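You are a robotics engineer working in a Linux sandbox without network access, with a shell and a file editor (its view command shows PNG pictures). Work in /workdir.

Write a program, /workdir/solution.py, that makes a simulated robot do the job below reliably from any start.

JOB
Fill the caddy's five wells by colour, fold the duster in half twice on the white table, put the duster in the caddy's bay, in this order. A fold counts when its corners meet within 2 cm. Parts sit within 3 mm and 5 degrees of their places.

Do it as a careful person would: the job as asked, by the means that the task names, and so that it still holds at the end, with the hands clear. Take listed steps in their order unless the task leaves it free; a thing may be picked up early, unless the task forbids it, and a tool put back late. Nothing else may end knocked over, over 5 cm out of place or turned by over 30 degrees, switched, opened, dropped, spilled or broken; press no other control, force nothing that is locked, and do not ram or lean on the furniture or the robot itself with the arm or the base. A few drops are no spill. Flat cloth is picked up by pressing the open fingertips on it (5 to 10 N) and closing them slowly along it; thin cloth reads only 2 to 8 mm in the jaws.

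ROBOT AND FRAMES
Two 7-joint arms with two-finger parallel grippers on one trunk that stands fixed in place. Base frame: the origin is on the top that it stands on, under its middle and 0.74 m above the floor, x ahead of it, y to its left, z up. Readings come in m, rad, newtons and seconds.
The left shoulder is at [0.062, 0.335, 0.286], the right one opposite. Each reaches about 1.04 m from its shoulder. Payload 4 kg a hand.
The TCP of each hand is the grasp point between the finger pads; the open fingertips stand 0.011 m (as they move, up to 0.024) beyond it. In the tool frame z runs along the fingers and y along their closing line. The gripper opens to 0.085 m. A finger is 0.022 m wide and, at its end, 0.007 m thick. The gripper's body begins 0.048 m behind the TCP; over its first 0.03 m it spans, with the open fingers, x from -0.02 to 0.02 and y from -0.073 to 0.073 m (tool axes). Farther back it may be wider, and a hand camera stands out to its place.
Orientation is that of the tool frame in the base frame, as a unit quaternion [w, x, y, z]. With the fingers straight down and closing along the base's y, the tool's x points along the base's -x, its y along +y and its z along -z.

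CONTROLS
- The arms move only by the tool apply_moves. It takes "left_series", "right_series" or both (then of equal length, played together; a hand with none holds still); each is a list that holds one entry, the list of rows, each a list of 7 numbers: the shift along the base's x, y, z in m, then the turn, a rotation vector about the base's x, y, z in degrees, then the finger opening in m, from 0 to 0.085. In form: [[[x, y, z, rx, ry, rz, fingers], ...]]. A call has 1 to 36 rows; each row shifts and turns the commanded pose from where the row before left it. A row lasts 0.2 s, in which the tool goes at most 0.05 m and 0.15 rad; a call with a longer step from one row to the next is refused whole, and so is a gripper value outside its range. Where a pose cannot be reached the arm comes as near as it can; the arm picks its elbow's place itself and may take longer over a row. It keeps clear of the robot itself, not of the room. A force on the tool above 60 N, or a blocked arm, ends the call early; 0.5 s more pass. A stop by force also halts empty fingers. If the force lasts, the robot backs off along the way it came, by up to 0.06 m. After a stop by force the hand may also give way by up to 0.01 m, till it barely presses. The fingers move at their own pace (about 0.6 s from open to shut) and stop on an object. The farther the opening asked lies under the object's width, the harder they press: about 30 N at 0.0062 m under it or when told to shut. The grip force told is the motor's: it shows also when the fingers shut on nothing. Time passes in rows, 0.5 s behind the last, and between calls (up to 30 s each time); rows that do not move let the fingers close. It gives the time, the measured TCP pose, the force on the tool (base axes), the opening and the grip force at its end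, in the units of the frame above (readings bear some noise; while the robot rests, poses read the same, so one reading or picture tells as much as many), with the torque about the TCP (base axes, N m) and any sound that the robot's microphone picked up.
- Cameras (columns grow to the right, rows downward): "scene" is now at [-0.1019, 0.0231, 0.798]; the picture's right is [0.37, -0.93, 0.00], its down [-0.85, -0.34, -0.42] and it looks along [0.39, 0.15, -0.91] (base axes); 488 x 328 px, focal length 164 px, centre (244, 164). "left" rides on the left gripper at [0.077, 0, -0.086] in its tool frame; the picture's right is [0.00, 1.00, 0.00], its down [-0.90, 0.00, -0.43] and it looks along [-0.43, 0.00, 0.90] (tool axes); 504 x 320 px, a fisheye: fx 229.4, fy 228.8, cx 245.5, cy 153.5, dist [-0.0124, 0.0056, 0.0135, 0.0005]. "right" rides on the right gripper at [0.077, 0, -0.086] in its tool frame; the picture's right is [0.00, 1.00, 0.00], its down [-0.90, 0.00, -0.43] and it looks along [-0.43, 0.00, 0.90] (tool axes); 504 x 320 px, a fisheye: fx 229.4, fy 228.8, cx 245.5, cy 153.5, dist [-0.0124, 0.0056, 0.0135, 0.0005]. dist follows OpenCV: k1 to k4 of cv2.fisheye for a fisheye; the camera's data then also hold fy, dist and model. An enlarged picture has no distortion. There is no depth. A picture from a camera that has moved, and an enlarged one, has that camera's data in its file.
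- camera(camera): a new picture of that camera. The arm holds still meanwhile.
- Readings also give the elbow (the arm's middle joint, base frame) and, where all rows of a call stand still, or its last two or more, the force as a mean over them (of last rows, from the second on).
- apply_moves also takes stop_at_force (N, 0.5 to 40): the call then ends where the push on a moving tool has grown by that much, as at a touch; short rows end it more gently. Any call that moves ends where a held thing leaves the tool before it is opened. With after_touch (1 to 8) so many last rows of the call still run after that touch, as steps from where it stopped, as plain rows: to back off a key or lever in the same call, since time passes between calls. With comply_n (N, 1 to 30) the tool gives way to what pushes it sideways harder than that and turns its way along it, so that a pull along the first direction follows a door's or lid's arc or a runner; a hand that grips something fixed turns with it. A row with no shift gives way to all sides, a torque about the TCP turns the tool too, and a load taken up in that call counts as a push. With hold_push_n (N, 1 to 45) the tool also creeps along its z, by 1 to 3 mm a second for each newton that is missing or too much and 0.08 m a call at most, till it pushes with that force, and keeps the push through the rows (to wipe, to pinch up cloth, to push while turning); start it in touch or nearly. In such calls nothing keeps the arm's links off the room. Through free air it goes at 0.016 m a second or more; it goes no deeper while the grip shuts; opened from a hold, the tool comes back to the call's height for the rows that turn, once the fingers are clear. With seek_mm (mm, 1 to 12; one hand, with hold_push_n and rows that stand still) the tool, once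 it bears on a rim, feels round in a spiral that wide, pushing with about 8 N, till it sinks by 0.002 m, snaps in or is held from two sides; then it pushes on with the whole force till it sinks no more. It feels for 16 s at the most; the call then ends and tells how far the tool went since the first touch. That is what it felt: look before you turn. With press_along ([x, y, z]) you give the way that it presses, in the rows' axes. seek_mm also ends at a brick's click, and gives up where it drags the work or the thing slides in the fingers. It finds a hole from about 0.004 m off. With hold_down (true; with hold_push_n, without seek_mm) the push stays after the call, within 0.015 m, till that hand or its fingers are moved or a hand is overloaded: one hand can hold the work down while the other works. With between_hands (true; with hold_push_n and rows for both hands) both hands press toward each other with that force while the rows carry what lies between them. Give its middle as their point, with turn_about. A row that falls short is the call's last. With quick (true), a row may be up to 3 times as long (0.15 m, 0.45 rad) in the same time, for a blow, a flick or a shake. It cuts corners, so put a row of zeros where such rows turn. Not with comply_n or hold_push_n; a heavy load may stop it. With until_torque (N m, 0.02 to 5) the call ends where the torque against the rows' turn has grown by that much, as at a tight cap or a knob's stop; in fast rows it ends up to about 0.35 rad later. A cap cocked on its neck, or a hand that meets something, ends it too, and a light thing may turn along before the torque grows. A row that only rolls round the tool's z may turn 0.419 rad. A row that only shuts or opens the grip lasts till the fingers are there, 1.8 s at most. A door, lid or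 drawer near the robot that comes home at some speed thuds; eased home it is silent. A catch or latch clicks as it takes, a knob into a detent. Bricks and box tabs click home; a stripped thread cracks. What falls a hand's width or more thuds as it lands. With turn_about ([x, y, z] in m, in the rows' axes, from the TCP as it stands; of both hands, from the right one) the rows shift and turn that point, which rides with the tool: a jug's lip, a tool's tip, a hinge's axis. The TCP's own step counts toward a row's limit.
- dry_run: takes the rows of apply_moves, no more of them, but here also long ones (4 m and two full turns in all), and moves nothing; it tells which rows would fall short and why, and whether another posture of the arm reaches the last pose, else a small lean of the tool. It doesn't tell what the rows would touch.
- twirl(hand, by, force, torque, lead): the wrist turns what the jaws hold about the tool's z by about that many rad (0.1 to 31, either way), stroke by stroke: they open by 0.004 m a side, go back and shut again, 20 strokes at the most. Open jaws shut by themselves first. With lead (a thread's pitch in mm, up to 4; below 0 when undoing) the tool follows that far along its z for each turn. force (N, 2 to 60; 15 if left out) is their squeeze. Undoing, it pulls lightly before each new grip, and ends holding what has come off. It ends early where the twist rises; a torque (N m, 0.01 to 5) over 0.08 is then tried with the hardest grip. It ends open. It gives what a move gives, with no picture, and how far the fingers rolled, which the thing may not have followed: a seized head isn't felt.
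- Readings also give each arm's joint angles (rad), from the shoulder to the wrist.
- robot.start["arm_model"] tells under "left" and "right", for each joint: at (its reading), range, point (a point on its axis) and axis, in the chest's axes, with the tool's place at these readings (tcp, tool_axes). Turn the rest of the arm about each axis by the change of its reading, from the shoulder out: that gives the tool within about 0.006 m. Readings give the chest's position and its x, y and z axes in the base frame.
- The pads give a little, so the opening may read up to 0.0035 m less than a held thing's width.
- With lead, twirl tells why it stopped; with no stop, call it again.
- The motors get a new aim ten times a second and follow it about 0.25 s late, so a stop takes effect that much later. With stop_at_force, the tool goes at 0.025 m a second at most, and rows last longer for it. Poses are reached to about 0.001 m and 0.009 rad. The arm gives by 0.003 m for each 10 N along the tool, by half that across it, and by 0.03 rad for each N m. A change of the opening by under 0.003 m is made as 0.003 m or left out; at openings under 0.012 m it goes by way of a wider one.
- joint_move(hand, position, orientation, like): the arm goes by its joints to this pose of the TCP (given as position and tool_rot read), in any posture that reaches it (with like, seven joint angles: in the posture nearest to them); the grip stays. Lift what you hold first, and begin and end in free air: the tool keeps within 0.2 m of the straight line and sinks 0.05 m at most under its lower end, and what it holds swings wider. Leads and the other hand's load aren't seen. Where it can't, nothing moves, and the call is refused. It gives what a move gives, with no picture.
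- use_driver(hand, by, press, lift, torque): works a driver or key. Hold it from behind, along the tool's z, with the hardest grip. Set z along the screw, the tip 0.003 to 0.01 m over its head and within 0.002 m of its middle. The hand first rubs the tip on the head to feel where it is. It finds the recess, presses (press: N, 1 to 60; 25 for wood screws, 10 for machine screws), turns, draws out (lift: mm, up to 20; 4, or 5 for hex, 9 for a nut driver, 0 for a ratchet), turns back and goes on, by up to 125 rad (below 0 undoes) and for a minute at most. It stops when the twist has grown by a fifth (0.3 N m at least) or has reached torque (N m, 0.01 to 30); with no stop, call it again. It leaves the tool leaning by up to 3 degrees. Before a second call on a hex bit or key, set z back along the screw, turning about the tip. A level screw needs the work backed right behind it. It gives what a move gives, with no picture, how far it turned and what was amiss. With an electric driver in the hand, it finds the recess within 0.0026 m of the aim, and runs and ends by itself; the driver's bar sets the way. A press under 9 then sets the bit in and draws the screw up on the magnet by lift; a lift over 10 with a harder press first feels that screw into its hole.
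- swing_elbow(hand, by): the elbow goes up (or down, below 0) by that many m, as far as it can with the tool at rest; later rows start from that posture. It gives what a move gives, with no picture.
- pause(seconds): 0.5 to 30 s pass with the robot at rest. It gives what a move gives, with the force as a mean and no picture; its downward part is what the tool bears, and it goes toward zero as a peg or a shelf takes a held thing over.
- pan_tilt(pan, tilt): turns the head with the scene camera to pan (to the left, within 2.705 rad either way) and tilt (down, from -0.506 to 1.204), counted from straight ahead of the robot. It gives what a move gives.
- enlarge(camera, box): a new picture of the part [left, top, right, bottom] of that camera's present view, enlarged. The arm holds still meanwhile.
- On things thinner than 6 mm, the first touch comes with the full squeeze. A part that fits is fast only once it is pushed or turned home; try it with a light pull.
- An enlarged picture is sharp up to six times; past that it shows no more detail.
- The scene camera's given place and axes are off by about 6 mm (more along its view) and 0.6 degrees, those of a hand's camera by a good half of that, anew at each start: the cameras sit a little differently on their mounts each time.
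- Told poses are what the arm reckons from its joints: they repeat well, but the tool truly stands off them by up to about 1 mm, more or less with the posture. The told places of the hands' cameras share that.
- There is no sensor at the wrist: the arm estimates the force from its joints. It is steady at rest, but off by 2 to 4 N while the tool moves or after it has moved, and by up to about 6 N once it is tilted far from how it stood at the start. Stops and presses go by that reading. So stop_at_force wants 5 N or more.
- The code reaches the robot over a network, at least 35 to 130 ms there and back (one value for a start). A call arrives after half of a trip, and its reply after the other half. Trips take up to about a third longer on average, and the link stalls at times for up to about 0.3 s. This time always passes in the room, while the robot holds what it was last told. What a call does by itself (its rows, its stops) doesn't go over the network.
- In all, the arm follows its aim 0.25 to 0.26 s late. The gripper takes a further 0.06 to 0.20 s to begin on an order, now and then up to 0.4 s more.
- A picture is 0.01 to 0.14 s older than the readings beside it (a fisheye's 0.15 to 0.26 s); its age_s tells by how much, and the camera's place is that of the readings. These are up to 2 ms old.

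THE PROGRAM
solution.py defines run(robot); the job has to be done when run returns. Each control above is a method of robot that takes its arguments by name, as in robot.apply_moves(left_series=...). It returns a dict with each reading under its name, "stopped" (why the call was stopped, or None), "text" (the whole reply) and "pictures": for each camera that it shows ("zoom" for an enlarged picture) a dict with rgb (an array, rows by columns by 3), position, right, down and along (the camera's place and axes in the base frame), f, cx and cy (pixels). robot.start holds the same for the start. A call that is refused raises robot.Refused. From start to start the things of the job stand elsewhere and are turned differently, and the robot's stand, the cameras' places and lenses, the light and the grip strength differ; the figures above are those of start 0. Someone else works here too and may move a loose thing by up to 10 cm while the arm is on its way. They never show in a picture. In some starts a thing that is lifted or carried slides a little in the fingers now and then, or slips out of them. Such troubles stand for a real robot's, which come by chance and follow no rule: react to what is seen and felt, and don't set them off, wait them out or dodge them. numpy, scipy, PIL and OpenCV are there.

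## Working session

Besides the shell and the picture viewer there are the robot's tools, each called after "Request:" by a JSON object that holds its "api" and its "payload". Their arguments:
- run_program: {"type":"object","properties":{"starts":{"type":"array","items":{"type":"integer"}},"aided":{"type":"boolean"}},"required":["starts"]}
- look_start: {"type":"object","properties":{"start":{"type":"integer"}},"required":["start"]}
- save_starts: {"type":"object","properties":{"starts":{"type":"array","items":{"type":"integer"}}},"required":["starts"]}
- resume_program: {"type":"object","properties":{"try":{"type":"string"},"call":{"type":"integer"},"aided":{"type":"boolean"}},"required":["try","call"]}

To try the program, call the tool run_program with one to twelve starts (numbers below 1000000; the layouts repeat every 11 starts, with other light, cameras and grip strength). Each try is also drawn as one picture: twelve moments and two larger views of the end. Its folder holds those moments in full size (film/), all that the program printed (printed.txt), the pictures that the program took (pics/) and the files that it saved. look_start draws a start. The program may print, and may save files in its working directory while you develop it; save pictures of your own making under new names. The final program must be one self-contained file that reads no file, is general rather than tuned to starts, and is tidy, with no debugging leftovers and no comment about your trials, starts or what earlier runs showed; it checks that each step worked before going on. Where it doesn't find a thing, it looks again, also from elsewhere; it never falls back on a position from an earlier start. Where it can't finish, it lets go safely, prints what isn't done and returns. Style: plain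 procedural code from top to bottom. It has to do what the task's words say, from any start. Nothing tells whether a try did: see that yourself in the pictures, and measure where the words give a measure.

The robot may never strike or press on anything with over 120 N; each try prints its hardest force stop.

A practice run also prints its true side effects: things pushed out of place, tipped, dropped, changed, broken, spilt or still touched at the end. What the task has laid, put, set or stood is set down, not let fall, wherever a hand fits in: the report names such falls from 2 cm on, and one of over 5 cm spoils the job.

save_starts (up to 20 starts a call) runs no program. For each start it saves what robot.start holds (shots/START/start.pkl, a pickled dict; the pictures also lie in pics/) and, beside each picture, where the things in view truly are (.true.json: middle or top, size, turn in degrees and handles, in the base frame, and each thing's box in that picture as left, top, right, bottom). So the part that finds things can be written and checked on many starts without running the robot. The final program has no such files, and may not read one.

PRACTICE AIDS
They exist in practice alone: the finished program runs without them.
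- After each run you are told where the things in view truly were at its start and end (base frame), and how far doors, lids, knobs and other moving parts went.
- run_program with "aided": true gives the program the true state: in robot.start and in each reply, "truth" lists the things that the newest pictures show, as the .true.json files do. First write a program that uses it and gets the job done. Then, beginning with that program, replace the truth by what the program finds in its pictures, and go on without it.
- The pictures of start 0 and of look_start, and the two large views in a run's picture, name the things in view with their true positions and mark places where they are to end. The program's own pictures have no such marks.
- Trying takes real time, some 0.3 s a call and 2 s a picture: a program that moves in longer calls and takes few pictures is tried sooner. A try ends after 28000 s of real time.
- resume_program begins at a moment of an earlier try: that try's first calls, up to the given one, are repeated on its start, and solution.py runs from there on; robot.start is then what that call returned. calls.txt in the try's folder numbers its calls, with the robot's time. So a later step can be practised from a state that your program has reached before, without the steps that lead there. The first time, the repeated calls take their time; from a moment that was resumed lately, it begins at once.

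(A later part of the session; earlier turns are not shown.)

```bash
cd /workdir; cat src/f_wells.py
```

```text
# ---------------------------------------------------------------- filling the wells

# Leans of the tool at which a part can be stood on the table, and those that only let it be moved.
STANDING_LEANS = (35, 45, 20, 0, -20, -35, -55, -65, -75)
LYING_LEANS = (90, 75, 60, 105, 120, -90, -105, -120)
HOVER = 0.13  # at this height the fingertips pass over every part


def over_well(part, lean, z):
    """The pose over the part's well: the jaws close across the row, the wrist is on its empty end."""
    row = S["wells"]["blue"] - S["wells"]["purple"]
    return wound(S["near"], make_pose(S["wells"][part["colour"]], z, heading(row), lean, opening=0.0))


def lean_for(part):
    """The least lean at which the arm gets down to the part's well with room to spare."""
    for lean in (12, 18, 24, 30, 35, 40):
        poses = [over_well(part, lean, z) for z in (part["grip"], 0.12)]
        if posture(S["near"], poses)[2].min() > 0.06:
            return lean
    raise Stuck(f"the {part['colour']} well is out of reach")


def tilt_toward(axis, yaw):
    return np.degrees(np.arctan2(axis[:2] @ toward(yaw), axis[2]))


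def grip_pose(hand, part, foot, axis, yaw, lean):
    """The pose that grips the part; on a fallen one, the fingertips stay just off the ground."""
    place = foot + axis * part["grip"]
    if not upright(axis):
        tips = 0.0235 * np.cos(np.radians(lean)) + 0.011 * abs(np.sin(np.radians(lean)))
        place = place - 0.01 * axis + at(toward(yaw) * 0.01 * np.sin(np.radians(lean)), tips + 0.003 - part["radius"])
    opening = 2 * part["radius"] + (0.024 if upright(axis) else 0.016)
    return wound(hand, make_pose(place, place[2], yaw, lean, opening=opening))


def grips(hand, part, foot, axis, leans):
    """Poses that grip the part so that it is upright at one of the tool's leans, the clearest first."""
    outward = heading(foot[:2] - S["shoulder"][hand][:2])
    yaws = outward + np.arange(-150, 151, 15) if upright(axis) else heading(axis) + np.array([0, 180])
    things = obstacles(but=part["colour"], duster=False)
    ways = []
    for yaw, (rank, lean) in itertools.product(yaws, enumerate(leans)):
        lean += tilt_toward(axis, yaw)
        if -58 < lean < 41:
            pose = grip_pose(hand, part, foot, axis, yaw, lean)
            path = np.array([changed(pose, (0, 0, dz)) for dz in (0, 0.04, 0.08, 0.11)])
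            if posture(hand, path)[2].min() > 0.03:
                gap = min(gap_to_things(path, things), gap_to_robot(hand, path).min())
                turning = abs(pose[3] - S["aim"][hand][3]) + abs(wrap(yaw - outward)) + 25 * rank
                if gap > 0.002 and gap_to_table(path).min() > 0.008:
                    ways.append((min(gap, gap_to_things(path, S["heap"]) + 0.01, 0.03) - turning * 2e-5, pose))
    return [pose for _, pose in sorted(ways, key=lambda way: -way[0])]


def holds(hand, part):
    return -0.005 < width(hand) - 2 * part["radius"] < 0.003


def held_at(hand, pose=None):
    """Foot and axis of the part in the jaws, as the hand stands or would stand at pose."""
    pose = measured(hand) if pose is None else pose
    return pose[:3] + axes_of(pose) @ S["held"][0], axes_of(pose) @ S["held"][1]


def look_closely(hand, part):
    """Measures the part anew from where the hand stands; tells how far it is off, or None if it's gone."""
    colour = part["colour"]
    foot, axis = S["loose"][colour]
    middle = foot + axis * middle_of(part)
    pic = look(hand, around(middle, 0.045 if upright(axis) else 0.06, 0, part["height"]))
    if upright(axis):
        score, foot, axis = find_part(pic, part, foot, 0.05)
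    else:
        tilt = np.degrees(np.arccos(axis[2]))
        u, score = climb(lambda u: overlap(pic, part, *placed(part, at(u, middle[2]), u[2], tilt)),
                         [*middle[:2], heading(axis)], [0.003, 0.003, 4])
        foot, axis = placed(part, at(u, middle[2]), u[2], tilt)
    trace("close", colour, score, foot, axis)
    if score > 0.62:
        S["loose"][colour] = foot, axis
        return np.linalg.norm(foot + axis * middle_of(part) - middle)
    score, foot, axis = find_part(look(hand), part, middle, 0.25)
    trace("wide", colour, score, foot, axis)
    if score > 0.35:
        S["loose"][colour] = foot, axis
    else:
        S["ruled out"].append(middle[:2])
        del S["loose"][colour]
    return None


def take(hand, part, poses):
    """Looks at the part from close by and grips it in one of the poses; tells whether the jaws hold it."""
    colour = part["colour"]
    was_upright = upright(S["loose"][colour][1])
    pose = next((pose for pose in poses[:4] if travel(hand, changed(pose, z=HOVER), least=HOVER)), None)
    if pose is None:
        return False
    rest()
    note_parts(look(hand), pose, 0.25, but=colour)
    off = look_closely(hand, part)
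    if off is None or off > 0.025 or upright(S["loose"][colour][1]) != was_upright:
        return False
    foot, axis = S["loose"][colour]
    yaw = pose[3] if was_upright else pose[3] + wrap(2 * (heading(axis) - pose[3])) / 2
    pose = grip_pose(hand, part, foot, axis, yaw, pose[4])
    above = changed(pose, z=HOVER)
    if gap_to_things(np.linspace(above, pose, 5), obstacles(but=colour, duster=False)) < 0:
        return False
    S["aim"][hand] = measured(hand)
    down = move(hand, above, changed(pose, z=part["height"] + 0.03)) and move(hand, pose, pose, stop_at_force=12)
    rest()
    if down and was_upright:
        pic = look(hand, around(foot, 0.03, 0, part["height"]))
        xy, score = climb(lambda u: overlap(pic, part, at(u, foot[2]), UP), foot[:2], [0.002, 0.002])
        trace("between", score, xy - foot[:2])
        down = score > 0.5 and np.linalg.norm(xy - foot[:2]) < 0.009
    if down:
        move(hand, changed(pose, opening=2 * part["radius"] + 0.004), changed(pose, opening=0.0))
        rest()
    trace("grip", down, width(hand), measured(hand)[:3] - pose[:3])
    if not (down and holds(hand, part)):
        grip(hand, pose[6])
        move(hand, changed(S["aim"][hand], z=above[2]))
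        return False
    axes = measured_axes(hand)
    S["held"] = axes.T @ (foot - S["now"][hand + "_position"]) * [1, 0, 1], unit(axes.T @ axis * [1, 0, 1])
    del S["loose"][colour]
    S["ruled out"].clear()
    return True


def lowest_hang(part):
    """How far under the TCP the part's foot may slide before the jaws lose it."""
    return max(top for top, radius, _, _ in part["shape"] if radius > 850 * part["radius"]) / 1000 + 0.005


def lost(hand, part):
    """Tells whether the part has left the jaws, and if so looks where it has come to rest."""
    if holds(hand, part):
        return False
    trace("slipped", part["colour"], measured(hand))
    now = S["aim"][hand]
    move(hand, changed(now, opening=0.06), changed(now, z=max(now[2], 0.16), opening=0.06))
    rest(1.5)
    note_parts(look(hand), now, 0.3)
    return True


def refit_held(hand, part):
    """Measures how the part has slid and turned in the jaws; tells whether it still sits well."""
    foot, axis = held_at(hand)
    now, axes = measured(hand), measured_axes(hand)
    pic = look(hand, np.concatenate([around(p, 0.03, p[2], p[2]) for p in (foot - 0.04 * axis, foot + part["height"] * axis)]))

    def moved(u):
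        turn = Rotation.from_rotvec(axes[:, 1] * np.radians(u[1])).as_matrix()
        return now[:3] + turn @ (foot - axis * u[0] - now[:3]), turn @ axis

    def match(u):
        return overlap(pic, part, *moved(u)) - 0.002 * abs(u[1])

    slides = np.arange(0, 0.045, 0.005)
    u, score = climb(match, max(itertools.product(slides, range(-30, 31, 10)), key=match), [0.002, 3])
    v, straight = climb(lambda v: match([v[0], 0]), [max(slides, key=lambda slide: match([slide, 0]))], [0.002])
    trace("held", u, score, v, straight)
    if abs(u[1]) < 4 or score < straight + 0.08:
        u = [v[0], 0]
    foot, axis = moved(u)
    S["held"] = axes.T @ (foot - now[:3]), axes.T @ axis
    return u[1] == 0 and u[0] < 0.016


def carry(hand, part, goal):
    """Takes the part in the jaws to goal, low and slowly; tells whether it is still there."""
    hang, now = lowest_hang(part), S["aim"][hand]
    move(hand, changed(now, z=max(now[2] + 0.02, hang + 0.012)), step=0.02)
    for _ in range(2):
        if not holds(hand, part) or travel(hand, goal, load=hang, least=hang + 0.012, step=0.025):
            break
        raise_elbow(hand)
    rest()
    if lost(hand, part):
        return False
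    if np.abs(S["aim"][hand] - goal)[:3].max() > 0.02:
        raise Stuck(f"there is no clear way for the {part['name']}")
    return True


def draw_from_wall(part):
    """Rolls a part that lies against a wall of the caddy away from it, between open fingers just over the wall."""
    hand = S["near"]
    foot, axis = S["loose"][part["colour"]]
    middle, inward = foot + axis * middle_of(part), toward(heading(axis) + 90)
    inward = inward * np.sign(inward @ (bay_frame()[0] - middle[:2])) * (1 if ground(middle) else -1)
    for lean, turn in itertools.product((0, 15, -15, 30, -30), (0, 180)):
        pose = grip_pose(hand, part, foot, axis, heading(axis) + turn, lean)
        pose[2] += WELL_TOP - ground(middle) - 0.0015
        path = np.array([changed(pose, z=HOVER), pose, changed(pose, inward * 0.05)])
        if fits(hand, path, S["tall"]) and travel(hand, path[0], least=HOVER):
            if move(hand, changed(pose, (0, 0, 0.02))) and move(hand, pose, stop_at_force=8):
                move(hand, path[2], step=0.004, stop_at_force=15)
            rest(1.0)
            move(hand, changed(S["aim"][hand], z=HOVER))
            return True
    return False


def nudge(part):
    """Pushes a part that can't be gripped toward open table with shut fingers; tells whether there was a way."""
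    foot, axis = S["loose"][part["colour"]]
    middle, things = (foot + axis * middle_of(part))[:2], obstacles(but=part["colour"], duster=False)
    near = np.vstack([things[:, :3], robot_feet(), [[S["edge"], middle[1], 0.05]]])

    def room(way):
        return (np.linalg.norm(middle + 0.09 * way - near[:, :2], axis=1) - near[:, 2]).min()

    for way, hand, lean in itertools.product(sorted(CIRCLE, key=lambda way: -room(way))[:24], HANDS, (0, 20, 35)):
        behind = middle - way * (part["radius"] + 0.016 + abs(axis[:2] @ way) * part["height"] / 2)
        for yaw in heading(way) + np.array([180, 90, -90, 0]):
            pose = wound(hand, make_pose(behind + 0.024 * np.sin(np.radians(lean)) * toward(yaw), 0.03, yaw, lean, opening=0.0))
            path = np.array([changed(pose, z=HOVER), pose, changed(pose, 0.05 * way), changed(pose, 0.1 * way)])
            if fits(hand, path, things, gap=0.002):
                park(other(hand))
                if travel(hand, path[0], least=HOVER):
                    trace("nudge", hand, path[1], way)
                    if move(hand, changed(pose, z=0.06)) and move(hand, pose, stop_at_force=8):
                        move(hand, path[3], step=0.004, stop_at_force=10)
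                    move(hand, changed(S["aim"][hand], z=HOVER))
                    return True
    return False


def release(hand, part):
    grip(hand, 2 * part["radius"] + 0.014)
    move(hand, changed(S["aim"][hand], z=max(S["aim"][hand][2], part["height"] + 0.05)))


def free_spots(near):
    """Places on the open table, the roomiest and nearest first."""
    spots = np.array(list(itertools.product(np.arange(0.16, S["edge"] - 0.1, 0.04), np.arange(-0.24, 0.25, 0.04))))
    things = obstacles()
    room = (np.linalg.norm(spots[:, None] - things[:, :2], axis=2) - things[:, 2]).min(1)
    cost = np.linalg.norm(spots - near[:2], axis=1) - 5 * np.minimum(room, 0.08)
    return [spots[k] for k in np.argsort(cost) if room[k] > 0.035]


def choose_grip(part, foot, axis):
    """The hand and poses that bring the part furthest: to its well, else upright, else to another place."""
    hands = (S["near"], other(S["near"]))
    options = [("well", hands[0], [lean_for(part)])] if upright(axis) else []
    options += [(aim, hand, leans) for aim, leans in (("stand", STANDING_LEANS), ("lay", LYING_LEANS)) for hand in hands]
    for aim, hand, leans in options:
        poses = grips(hand, part, foot, axis, leans)
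        if poses:
            return aim, hand, poses
    return None, None, []


def set_aside(hand, part, stand):
    """Sets the part in the jaws down on the open table, upright or flat, where it is better to take."""
    now = measured(hand)
    tilt = tilt_toward(held_at(hand)[1], now[3])
    lean = now[4] - tilt + (0 if stand else 90 * np.sign(tilt))
    things = obstacles()
    options = itertools.product(free_spots(now), sorted(range(-150, 151, 30), key=abs))
    for spot, turn in sorted(options, key=lambda option: abs(lean * np.sin(np.radians(option[1]))) > 35):
        pose = wound(hand, make_pose(spot, 0, heading(spot - S["shoulder"][hand][:2]) + turn, lean, opening=0.0))
        foot, axis = held_at(hand, pose)
        pose[:3] += at(spot, 0 if stand else part["radius"]) - foot
        foot, axis = held_at(hand, pose)
        path = np.array([changed(pose, (0, 0, dz), opening=0.06) for dz in (0, 0.05, 0.1)])
        next_leans = [lean_for(part)] if stand else STANDING_LEANS
        if fits(hand, path, things) and gap_to_table(path).min() > 0.008 and grips(S["near"], part, foot, axis, next_leans):
            break
    else:
        raise Stuck(f"there is no room to set the {part['name']} down")
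    if carry(hand, part, changed(pose, z=max(pose[2] + 0.03, lowest_hang(part) + 0.015))):
        refit_held(hand, part)
        pose[4] -= np.clip(tilt_toward(held_at(hand)[1], pose[3]), -25, 25) if stand else 0
        foot, axis = held_at(hand, pose)
        pose[2] += (0 if stand else part["radius"]) - foot[2]
        foot, axis = held_at(hand, pose)
        move(hand, changed(pose, z=max(pose[2] + 0.012, S["aim"][hand][2])), changed(pose, (0, 0, 0.012)), step=0.02)
        move(hand, changed(pose, (0, 0, -0.01)), step=0.003, stop_at_force=6)
        release(hand, part)
        S["loose"][part["colour"]] = foot, axis


def match_in_well(pic, part, well, z=WELL_FLOOR):
    wall = part["radius"] * 1000 + 4.5
    sunk = dict(part, shape=((18, wall, wall, LABEL),) + tuple(row for row in part["shape"] if row[0] > 18))
    return overlap(pic, sunk, at(well, z), UP)


def seated(part):
    """Whether the near hand's camera shows the part standing on its well's floor."""
    well = S["wells"][part["colour"]]
    pic = look(S["near"], around(well, 0.04, 0, part["height"] + 0.02))
    down, perched = (match_in_well(pic, part, well, z) for z in (WELL_FLOOR, WELL_FLOOR + 0.012))
    trace("seated", down, perched)
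    return down > max(perched, 0.55) or down > max(perched + 0.12, 0.45)


def found_in_well(part):
    """Looks from the side whether a part that is missing stands in its well."""
    if not view(S["near"], at(S["wells"][part["colour"]], 0.03), 0.25, 35, (0, 30, -30, 60, -60)):
        return False
    refind_wells(look(S["near"]))
    return seated(part)


def follow_caddy(pic):
    """Measures anew where the filled caddy stands, by the parts in its wells; tells whether they showed."""
    wells = np.array([S["wells"][part["colour"]] for part in PARTS])
    middle = wells.mean(0)

    def moved(u):
        return middle + u[:2] + turned(wells - middle, u[2])

    def match(u):
        return np.mean(sorted(match_in_well(pic, part, well) for part, well in zip(PARTS, moved(u)))[2:])

    starts = [np.zeros(3)]
    if match(starts[0]) > 0.55:
        trace("caddy stays", match(starts[0]))
        return True
    for part, well in zip(PARTS, wells):
        _, _, stats, centres = cv2.connectedComponentsWithStats((colour_map(pic, part["colour"]) > 0.5).astype(np.uint8))
        for index in 1 + np.argsort(-stats[1:, cv2.CC_STAT_AREA])[:2]:
            xy = on_level(pic, centres[index], middle_of(part))[:2]
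            starts += [np.append(xy - middle - turned(well - middle, turn), turn) for turn in range(-30, 31, 5)]
    u, score = climb(match, max(starts, key=match), [0.003, 0.003, 1.5])
    trace("caddy", match(starts[0]), u, score)
    if score > 0.55:
        S["wells"] = {part["colour"]: well for part, well in zip(PARTS, moved(u))}
    return score > 0.55


def follow_well(part):
    """Measures the part's well from over it and moves the others with it; tells whether it was where expected."""
    hand, well = S["near"], S["wells"][part["colour"]]
    xy, score = find_well(look(hand, around(well, 0.035, 0, WELL_TOP)), part, well, 0.012)
    trace("well", score, xy, xy - well)
    if score > 0.25:
        S["wells"] = {colour: place + xy - well for colour, place in S["wells"].items()}
        return True
    move(hand, changed(S["aim"][hand], z=0.22), step=0.025)
    rest()
    refind_wells(look(hand))
    return False


def put_in_well(part):
    """Carries the part in the jaws to its well and sets it in."""
    hand, colour = S["near"], part["colour"]
    lean = measured(hand)[4] - tilt_toward(held_at(hand)[1], measured(hand)[3])
    for _ in range(3):
        if not carry(hand, part, over_well(part, lean, lowest_hang(part) + WELL_TOP + 0.025)):
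            return
        ready = follow_well(part)
        if ready:
            break
    if not (refit_held(hand, part) and ready):
        set_aside(hand, part, True)
        return
    well = S["wells"][colour]
    S["aim"][hand] = measured(hand)
    above = changed(S["aim"][hand], at(well, WELL_TOP + 0.012) - held_at(hand)[0])
    move(hand, above, above, step=0.02)
    if lost(hand, part):
        return
    for _ in range(3):
        off = well - held_at(hand)[0][:2]
        trace("above", off)
        if np.linalg.norm(off) < 0.0004:
            break
        move(hand, changed(S["aim"][hand], (*off * 0.8, -0.002)))
    move(hand, changed(S["aim"][hand], (0, 0, WELL_FLOOR - held_at(hand)[0][2])), step=0.003, stop_at_force=7)
    trace("down", held_at(hand)[0] - at(well, 0), S["now"]["stopped"], S["now"][hand + "_force"])
    for search in ({}, {"seek_mm": 4}):
        if held_at(hand)[0][2] > 0.014 and holds(hand, part):
            play({hand: np.array([S["aim"][hand]] * 3)}, hold_push_n=8, press_along=[0, 0, -1], **search)
            trace("push", search, held_at(hand)[0] - at(well, 0), S["now"]["text"][-200:])
    if held_at(hand)[0][2] > 0.017 and holds(hand, part):
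        set_aside(hand, part, True)
        return
    well = held_at(hand)[0][:2]
    release(hand, part)
    rest()
    S["wells"][colour] = well
    if seated(part):
        S["filled"].add(colour)
    else:
        S["loose"][colour] = placed(part, at(well, 0.04), 0, 30)


def fill_wells():
    for part in PARTS:
        colour = part["colour"]
        for attempt in range(14):
            if attempt and colour not in S["loose"] and found_in_well(part):
                S["filled"].add(colour)
                break
            if colour not in S["loose"]:
                survey([part])
            if colour not in S["loose"]:
                S["ruled out"].clear()
                continue
            if not upright(S["loose"][colour][1]) and not study_fallen(part):
                del S["loose"][colour]
                continue
            aim, hand, poses = choose_grip(part, *S["loose"][colour])
            trace("plan", colour, aim, hand)
            if aim is None:
                if not any(shift(part) for shift in ((nudge, draw_from_wall) if attempt % 3 == 2 else (draw_from_wall, nudge))):
                    raise Stuck(f"the {part['name']} can't be gripped where it is")
                continue
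            park(other(hand))
            if take(hand, part, poses):
                if aim == "well":
                    put_in_well(part)
                else:
                    set_aside(hand, part, aim == "stand")
            if colour in S["filled"]:
                survey([])
                break
        else:
            raise Stuck(f"the {part['name']} did not get into its well")
```

```bash
cd /workdir; cat src/c_see.py src/d_table.py; cat dev/hook.py
```

```text
# ---------------------------------------------------------------- cameras and colours

HUES = {"purple": 262, "yellow": 49, "green": 130, "red": 0, "blue": 220, "orange": 25}
HUE_SPREAD = {"purple": 22, "yellow": 12, "green": 35, "red": 12, "blue": 18, "orange": 14}


def camera_pose(pic):
    """Place and axes (rows: right, down, along) of a picture's camera, with its mount's correction."""
    axes = np.array([pic["right"], pic["down"], pic["along"]], float)
    fix = S["mount"][pic["camera"]]
    return pic["position"] + fix[:3] @ axes, Rotation.from_rotvec(fix[3:]).as_matrix() @ axes


def bend(pic, theta):
    k = pic["dist"]
    t2 = theta * theta
    return theta * (1 + t2 * (k[0] + t2 * (k[1] + t2 * (k[2] + t2 * k[3]))))


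def project(pic, points):
    """Pixels (column, row) of points given in the base frame."""
    place, axes = pic["pose"]
    c = (np.asarray(points, float) - place) @ axes.T
    if pic.get("model") == "fisheye":
        r = np.hypot(c[..., 0], c[..., 1]) + 1e-12
        scale = bend(pic, np.minimum(np.arctan2(r, c[..., 2]), 1.5)) / r
    else:
        scale = 1 / np.maximum(c[..., 2], 1e-6)
    return c[..., :2] * scale[..., None] * [pic["f"], pic.get("fy", pic["f"])] + pic["middle"]


def rays(pic, pixels):
    """Unit directions in the base frame of the lines of sight through pixels."""
    m = (np.asarray(pixels, float) - pic["middle"]) / [pic["f"], pic.get("fy", pic["f"])]
    r = np.linalg.norm(m, axis=-1) + 1e-12
    theta = np.arctan(r)
    if pic.get("model") == "fisheye":
        theta = r.copy()
        for _ in range(6):
            theta = theta * r / bend(pic, theta)
    d = np.concatenate([m * (np.sin(theta) / r)[..., None], np.cos(theta)[..., None]], axis=-1)
    return d @ pic["pose"][1]


def on_level(pic, pixels, z):
    """Where the lines of sight through pixels meet the level z."""
    d, place = rays(pic, pixels), pic["pose"][0]
    return place + d * ((z - place[2]) / np.minimum(d[..., 2], -1e-3))[..., None]


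def sample(image, pixels, outside=0.0):
    return ndimage.map_coordinates(image, [pixels[..., 1], pixels[..., 0]], order=1, cval=outside)


def prepare(pic, camera):
    """Adds to a picture its corrected pose and its white-balanced hue, saturation and value."""
    pic = dict(pic, camera=camera, middle=np.array([pic["cx"], pic["cy"]]) - 0.5)
    pic["pose"] = camera_pose(pic)
    rgb = cv2.GaussianBlur(pic["rgb"].astype(np.float32), (0, 0), 0.6) + 1
    top = rgb.max(2)
    pale = 1 - rgb.min(2) / top < 0.25
    if camera not in S["white"] and pale.sum() > 500:
        white = np.median(rgb[pale & (top >= np.percentile(top[pale], 60))], axis=0)
        S["white"][camera] = white / white.mean()
    pic["balanced"] = (rgb / S["white"].get(camera, 1.0) / 255).astype(np.float32)
    pic["hsv"] = cv2.cvtColor(pic["balanced"], cv2.COLOR_RGB2HSV)
    return pic


def colour_map(pic, colour):
    """How much each pixel is of the colour, from 0 to 1."""
    if colour not in pic:
        h, s, v = np.moveaxis(pic["hsv"], 2, 0)
        near = np.clip(2.5 * (1.2 - np.abs(wrap(h - HUES[colour])) / HUE_SPREAD[colour]), 0, 1)
        pale = {"orange": 0.42, "yellow": 0.3, "green": 0.1}.get(colour, 0.17)
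        dark = 0.14 if colour == "yellow" else 0.06
        pic[colour] = near * np.clip((s - pale) / 0.17, 0, 1) * np.clip((v - dark) / 0.06, 0, 1)
    return pic[colour]


def look(camera, points=None):
    """A new picture; with points, an enlarged one of the part of the view that holds them."""
    if points is None:
        return prepare(S["robot"].camera(camera=camera)["pictures"][camera], camera)
    lens = S["lens"][camera]
    place, axes = camera_pose(lens)
    if camera != "scene":
        turn = measured_axes(camera) @ lens["tool"].T
        place, axes = S["now"][camera + "_position"] + turn @ (place - lens["tcp"]), axes @ turn.T
    pixels = project(dict(lens, pose=(place, axes)), np.reshape(points, (-1, 3)))
    size = np.array(lens["rgb"].shape[1::-1])
    low, high = np.clip(pixels.min(0), 0, size - 40), np.clip(pixels.max(0), 40, size)
    middle, half = (low + high) / 2, np.maximum(high - low, 40) / 2
    box = np.concatenate([np.maximum(middle - half, 0), np.minimum(middle + half, size)])
    reply = S["robot"].enlarge(camera=camera, box=[int(round(edge)) for edge in box])
    return prepare(reply["pictures"]["zoom"], camera)


def around(xy, reach, low=0.0, high=0.0):
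    """Points on the rims of an upright cylinder."""
    ring = np.asarray(xy)[:2] + reach * toward(np.arange(0, 360, 15)).T
    return np.array([at(p, z) for z in (low, high) for p in ring])


def from_above(pic, image, places, z=0.0, outside=0.0):
    """What image shows at places (an array of x, y) on the level z."""
    points = np.concatenate([places, np.full(places.shape[:-1] + (1,), z)], axis=-1)
    return sample(image, project(pic, points), outside)


def square(middle, reach, cell):
    steps = np.arange(-reach, reach + cell / 2, cell)
    return np.dstack(np.meshgrid(middle[0] + steps, middle[1] + steps, indexing="ij"))


def climb(score, start, steps):
    """The parameters near start at which score is highest."""
    start, steps = np.asarray(start, float), np.asarray(steps, float)
    simplex = np.vstack([np.zeros(len(start)), np.eye(len(start))])
    best = optimize.minimize(lambda u: -score(start + u * steps), simplex[0], method="Nelder-Mead",
                             options={"initial_simplex": simplex, "xatol": 0.02, "fatol": 1e-3})
    return start + best.x * steps, -best.fun


def calibrate(camera, sightings):
    """Corrects a camera's mount from sightings (picture, pixel, key, z, place or None)."""
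    keys = sorted({key for _, _, key, _, place in sightings if place is None})
    first = [next(on_level(p, pixel, z)[:2] for p, pixel, k, z, _ in sightings if k == key) for key in keys]
    prior = np.array([0.006] * 3 + [0.01] * 3) * (1.0 if camera == "scene" else 0.6)

    def misses(u):
        S["mount"][camera] = u[:6]
        out = [u[:6] / prior]
        for pic, pixel, key, z, place in sightings:
            pic["pose"] = camera_pose(pic)
            place = u[6:].reshape(-1, 2)[keys.index(key)] if place is None else place
            out.append((on_level(pic, pixel, z)[:2] - place) / 0.0007)
        return np.concatenate(out)

    start = np.concatenate([S["mount"][camera]] + first)
    best = optimize.least_squares(misses, start, loss="soft_l1" if keys else "cauchy", f_scale=3.0, x_scale=0.001).x
    misses(best)
    return dict(zip(keys, best[6:].reshape(-1, 2)))


def view(hand, target, away, slant, turns):
    """Brings the hand's camera to look at target, slant off the vertical, from the first turn that fits."""
    outward = heading(np.asarray(target[:2]) - S["shoulder"][hand][:2])
    for turn in turns:
        pose = make_pose((0, 0), 0, outward + turn, slant - 18.0)
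        eye = target + away * at(toward(pose[3]) * np.sin(np.radians(slant)), np.cos(np.radians(slant)))
        pose[:3] = eye - axes_of(pose) @ [0.077, 0, -0.086]
        pose = wound(hand, pose)
        if fits(hand, pose, obstacles(), gap=0.02):
            park(other(hand))
            if travel(hand, pose):
                rest()
                return True
    return False


# ---------------------------------------------------------------- the table and what stands on it

LEAFLET = (0.42, 0.134, 0.265)  # the length of its sloping face, how far back the top edge is, and how high


def obstacles(but=None, duster=True):
    """What the tools have to keep clear of, as rows (x, y, radius, height)."""
    rows = [S["tall"], S["heap"]] if duster else [S["tall"]]
    if S["wells"]:
        rows.append(bay_walls())
    for part in PARTS:
        colour = part["colour"]
        if colour in S["wells"]:
            top = WELL_FLOOR + part["height"] if colour in S["filled"] else WELL_TOP
            rows.append([[*S["wells"][colour], part["radius"] + 0.005, top]])
        if colour in S["loose"] and colour != but:
            foot, axis = S["loose"][colour]
            top = part["height"] if axis[2] > 0.7 else 2 * part["radius"]
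            rows.append([[*(foot + axis * part["height"] * t)[:2], part["radius"], top] for t in (0, 0.5, 1)])
    return np.vstack(rows)


def robot_feet():
    """Where the post and the arms stand on the table, as rows (x, y, radius)."""
    return np.array([[0.01, 0, 0.055]] + [[*shoulder[:2], 0.07] for shoulder in S["shoulder"].values()])


def note_heap(pic):
    """Notes where the duster lies, as a thing to keep clear of."""
    cells = MAP[::2, ::2]
    seen = from_above(pic, colour_map(pic, "orange"), cells, 0.025) > 0.5
    places = cells[seen & (cells[..., 0] > -0.1) & (cells[..., 0] < 0.55) & (np.abs(cells[..., 1]) < 0.45)]
    S["heap"] = np.column_stack([places, np.full(len(places), 0.012), np.full(len(places), 0.075)])


def on_leaflet(stands, spots):
    """Points of the leaflet's face for its stands (x, y, heading); spots are (across, up), 0 to 1 on the face."""
    stands = np.atleast_2d(stands)
    front = toward(stands[:, 2]).T[:, None]
    across, up = spots[:, :1] - 0.5, spots[:, 1:]
    flat = stands[:, None, :2] + front * LEAFLET[1] * (0.5 - up) + front[..., ::-1] * [-1, 1] * LEAFLET[0] * across
    return np.concatenate([flat, np.broadcast_to(LEAFLET[2] * up, flat.shape[:2] + (1,))], axis=2)


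def find_leaflet(pic, value):
    """Where the leaflet stands (x, y, the heading of its face), by its print and then by its outline."""
    paper = ndimage.grey_closing(value, 9)
    plain = ndimage.minimum_filter(pic["hsv"][..., 1], 9) < 0.13
    printed = (paper - value > 0.1 * paper) & (paper > 0.78) & plain & (ndimage.maximum_filter(colour_map(pic, "orange"), 7) < 0.3)
    dense = np.clip(ndimage.uniform_filter(printed.astype(float), 11) / 0.15, 0, 1)
    inside = np.array(list(itertools.product(np.linspace(0.06, 0.94, 7), np.linspace(0.1, 0.9, 4))))
    rim = np.array([spot for t in np.linspace(0.04, 0.96, 16) for spot in ((t, 0), (t, 1), (0, t), (1, t))])
    outward = ((rim == 1) * 1.0 - (rim == 0)) / [LEAFLET[0], LEAFLET[2]]

    def shown(image, stands, spots):
        return sample(image, project(pic, on_leaflet(stands, spots)))

    def edges(stand):
        steps = [shown(value, stand, rim + outward * d) for d in (-0.004, 0.004)]
        return np.sqrt(np.minimum(np.abs(steps[0] - steps[1]), 0.25)).mean()

    stands = np.array([(x, y, turn + 180 * (x > 0.2)) for x in np.arange(-0.25, 0.56, 0.02)
                       for y in np.arange(-0.7, 0.71, 0.03) for turn in range(-56, 57, 8)])
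    scores = shown(dense, stands, inside).mean(1) - shown(dense, stands, (rim + 0.04 * outward)[::5]).mean(1)
    rough = stands[np.argmax(scores)]
    near = rough + list(itertools.product(np.arange(-0.03, 0.031, 0.006), np.arange(-0.04, 0.041, 0.008), range(-8, 9, 2)))
    stand, clear = climb(edges, max(near, key=edges), [0.003, 0.004, 1])
    trace("leaflet", rough, scores.max(), stand, clear)
    return stand if scores.max() > 0.35 else None


def open_edge(pic, inland, nearest, farthest, band):
    """Where, in the middle of the band, the table ends when coming from the heading inland, between those distances."""
    steps, way = np.arange(nearest, farthest, 0.001), toward(inland)
    places = -steps[:, None, None] * way + np.linspace(*band, 25)[:, None] * np.abs(left_of(way))
    value = np.log(from_above(pic, pic["hsv"][..., 2] * (1 - pic["hsv"][..., 1]), places, outside=np.nan) + 0.05)
    fall = np.clip(np.nan_to_num(value[:-12] - value[12:]), -0.5, 0.5).mean(1)
    return places[np.argmax(ndimage.gaussian_filter1d(fall, 3)) + 6].mean(0)


def survey_table(pic):
    """Finds the table's far edge, a wall behind it if there is one, and the standing leaflet."""
    pic["pose"] = camera_pose(pic)
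    note_heap(pic)
    places = np.dstack(np.meshgrid(np.arange(0.1, 0.85, 0.0025), np.arange(-0.25, 0.25, 0.0025), indexing="ij"))
    x = places[..., 0]
    saturation, value = (from_above(pic, pic["hsv"][..., k], places) for k in (1, 2))
    white = np.median(value[(x < 0.35) & (saturation < 0.15)])
    duster = (from_above(pic, colour_map(pic, "orange"), places) > 0.3) & (x < 0.4)
    top = ((saturation < 0.15) & (value > 0.7 * white) | duster).mean(1)
    S["edge"] = x[np.argmax((top < 0.4) & (x[:, 0] > 0.3)), 0] - 0.005

    board = ndimage.grey_closing(value, 9)
    wall = (board - value > 0.13 * board)[(x > S["edge"] + 0.1) & (value > 0)].mean() > 0.03
    rows = [[S["edge"] + 0.015, y, 0.015, 1.0] for y in np.arange(-0.9, 0.9, 0.02)] if wall else []
    S["wall"], S["leaflet"] = wall, find_leaflet(pic, pic["hsv"][..., 2] / white)
    if S["leaflet"] is not None:
        spots = np.array(list(itertools.product(np.linspace(0, 1, 22), np.linspace(-0.04, 1, 14))))
        spots = np.vstack([spots, [(t, up) for t in np.linspace(0, 1, 22) for up in (1.2, 1.4)]])
        rows += [[x, y, 0.006, min(z + 0.02, 0.275)] for x, y, z in on_leaflet(S["leaflet"], spots)[0]]
    S["tall"] = np.reshape(rows, (-1, 4))
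    trace("table", S["edge"], wall)


def find_open_edges(pic, sightings):
    """Notes the table's open edges, as a place and the heading inland: the far one, if no wall stands there, and the far hand's.

    That hand's camera measures its edge too, which adds to the sightings by which the head's camera is corrected.
    """
    hand, inland, band = other(S["near"]), 90 if S["near"] == "left" else -90, (0.27, S["edge"] - 0.02)
    pic["pose"] = camera_pose(pic)
    side = open_edge(pic, inland, 0.36, 0.6, band)
    if view(hand, at(side + 0.02 * toward(inland), 0), 0.38, 10, (0, 30, -30, 60, -60)):
        exact = open_edge(look(hand), inland, abs(side[1]) - 0.03, abs(side[1]) + 0.03, band)
        trace("side", side, exact)
        calibrate("scene", sightings + [(pic, project(pic, at(side, 0)), "edge", 0.0, exact)] * 4)
        side = exact
        trace("mount", S["mount"]["scene"], open_edge(pic, inland, 0.36, 0.6, band))
    park(hand)
    survey_table(pic)
    S["edges"] = [(np.array([S["edge"] - 0.22, side[1]]), inland)]
    if not S["wall"]:
        S["edges"].insert(0, (open_edge(pic, 180, S["edge"] - 0.04, S["edge"] + 0.04, (-0.3, 0.3)), 180))
    trace("edges", S["edges"])


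def beyond_edges(points):
    return np.max([(spot - points[..., :2]) @ toward(inland) for spot, inland in S["edges"]], axis=0)


def drop_risk(poses, load):
    """What a slip on this way would cost: falls from high up, near an edge or onto other things."""
    xy = poses[:, :2]
    things = obstacles()
    things = np.vstack([things[things[:, 3] < 0.5, :3], robot_feet() + [0, 0, 0.06]])
    beside = (np.linalg.norm(xy[:, None] - things[:, :2], axis=2) - things[:, 2]).min(1)
    brink = 0 if S["wall"] else np.clip((xy[:, 0] - S["edge"] + 0.14) / 0.1, 0, 2) ** 2
    fall = poses[:, 2] - load
    return np.sum(fall * 25 + np.clip(1 - beside / 0.06, 0, 1) * 3 + brink * (2 + fall * 60))




# ---- practice only
import time as _time
_LOG = open("log.txt", "w")
_T = {"t": 0, "n": 0, "truth": {}, "t0": _time.time()}
np.set_printoptions(precision=4, suppress=True, linewidth=200)
def trace(*a):
    print("[%d %.0fs]" % (_T["n"], _T["t"]), *[round(float(x), 4) if isinstance(x, (float, np.floating)) else x for x in a], file=_LOG, flush=True)
class _Robot:
    def __init__(self, robot):
        self._r = robot; self.start = robot.start; self.Refused = robot.Refused
        self._see(robot.start)
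    def _see(self, r):
        _T["t"] = r.get("time_s", _T["t"])
        for t in r.get("truth", []) or []:
            old = _T["truth"].get(t["name"])
            _T["truth"][t["name"]] = t
    def __getattr__(self, name):
        def call(**kw):
            try:
                r = getattr(self._r, name)(**kw)
            except self._r.Refused as e:
                trace("REFUSED", name, str(e)[:300]); raise
            _T["n"] += 1
            self._see(r)
            if name == "dry_run":
                if "fall short" in r["text"]: trace("DRY", r["text"][:200])
            elif r.get("stopped") and "stop_at_force" not in kw: trace("STOP", name, r["stopped"][:150])
            elif name == "apply_moves":
                extra = [l for l in r["text"].split("\n") if "short" in l or "sound" in l or "heard" in l]
                if extra: trace("NOTE", extra)
            if name in ("camera", "enlarge") and "truth" in r:
                import json
                with open("truth.jsonl", "a") as f: f.write(json.dumps({"n": _T["n"], "t": _T["t"], "pos": [float(x) for x in list(r["pictures"].values())[0]["position"]], "truth": r["truth"]}) + "\n")
            return r
        return call
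def dump(name):
    import pickle
    def slim(p): return {k: v for k, v in p.items() if k not in ("hsv", "balanced") and k not in HUES}
    d = {k: v for k, v in S.items() if k not in ("robot", "landmarks", "head saw")}
    d["lens"] = {k: slim(v) for k, v in S["lens"].items()}
    d["calls"] = _T["n"]
    pickle.dump(d, open(name + ".pkl", "wb"))
def _note(tag, pic):
    import pickle
    _T["k"] = _T.get("k", 0) + 1
    cv2.imwrite("s%02d_%s.png" % (_T["k"], tag), pic["rgb"][:, :, ::-1])
    t = _T["truth"].get("duster", {})
    c = np.array(t.get("own_corners", np.zeros((4, 3)))); d = np.linalg.norm(c[:, None] - c, axis=2)
    trace("TRUE", _T["k"], tag, (c * 1000).round().astype(int).tolist(), t.get("lies_open"), "dist", np.sort(d[np.triu_indices(4, 1)] * 1000).round().astype(int).tolist())
    pickle.dump((tag, {k: v for k, v in pic.items() if k not in ("hsv", "balanced") and k not in HUES}, t, S["white"].get(pic["camera"])), open("s%02d.pk" % _T["k"], "wb"))
_map_duster = map_duster
def map_duster(pic, spots, z):
    _note("seen" if pic["camera"] == "scene" or z > 0.01 else "side", pic); dump("at%d" % _T["n"]); return _map_duster(pic, spots, z)
_run = run
def run(robot):
    try:
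        _run(_Robot(robot))
    finally:
        dump("end")
        trace("END wall", _time.time() - _T["t0"], "cpu", _time.process_time())
_fold_duster, _see_duster = fold_duster, see_duster
_CAP = 1400
def _start():
    import os, re
    m = re.search(r"start(\d+)", os.getcwd())
    return int(m[1]) if m else int(abs(S["shoulder"]["left"][2] + S["edge"] + S["wells"]["red"][0]) * 1e6)
def fold_duster():
    n = _start(); _T["cloth"] = _T["t"]
    S["variant"], S["variant2"] = (n % 2), (n // 2) % 2
    trace("variants", __import__("os").getcwd(), n, S["variant"], S["variant2"])
    _fold_duster()
def see_duster(z=0.002):
    seen = _see_duster(z)
    if _T["t"] - _T.get("cloth", _T["t"]) > _CAP: raise Stuck("practice time is up")
    return seen
def peek(tag, *hands):
    for hand in hands: _note(tag, look(hand))
def true_heights(tips):
    c = np.array(_T["truth"]["duster"]["own_corners"])
    return [c[np.argmin(np.linalg.norm(c[:, :2] - tip, axis=1)), 2] for tip in tips]
def glance(tag):
    if not _T.get("glances"): return
    look("scene")
    trace("GL", tag, (np.array(_T["truth"]["duster"]["own_corners"]) * 1000).round().astype(int).tolist())
def side_peek():
    if _T.get("glances"): _note("mid", look("scene", [[x, y, z] for x in (0.1, 0.55) for y in (-0.3, 0.3) for z in (0, 0.1)]))

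_corner_gap = corner_gap
def corner_gap(seen, corner):
    gap = _corner_gap(seen, corner)
    if _EXTRA:
        for turn in (-50, 50):
            tip, z = corner["tip"], seen["level"]; middle = tip + 0.025 * corner["inward"]
            hand = min(HANDS, key=lambda hand: np.linalg.norm(S["aim"][hand][:2] - tip))
            if view(hand, at(tip, z), 0.22, 30, [heading(corner["inward"]) + 180 + turn - heading(tip - S["shoulder"][hand][:2])]):
                trace("extra", turn, layer_gap(map_duster(look(hand, around(middle, 0.075, z, z)), around(middle, 0.02)[:, :2], z), corner))
    return gap
_EXTRA = True
```

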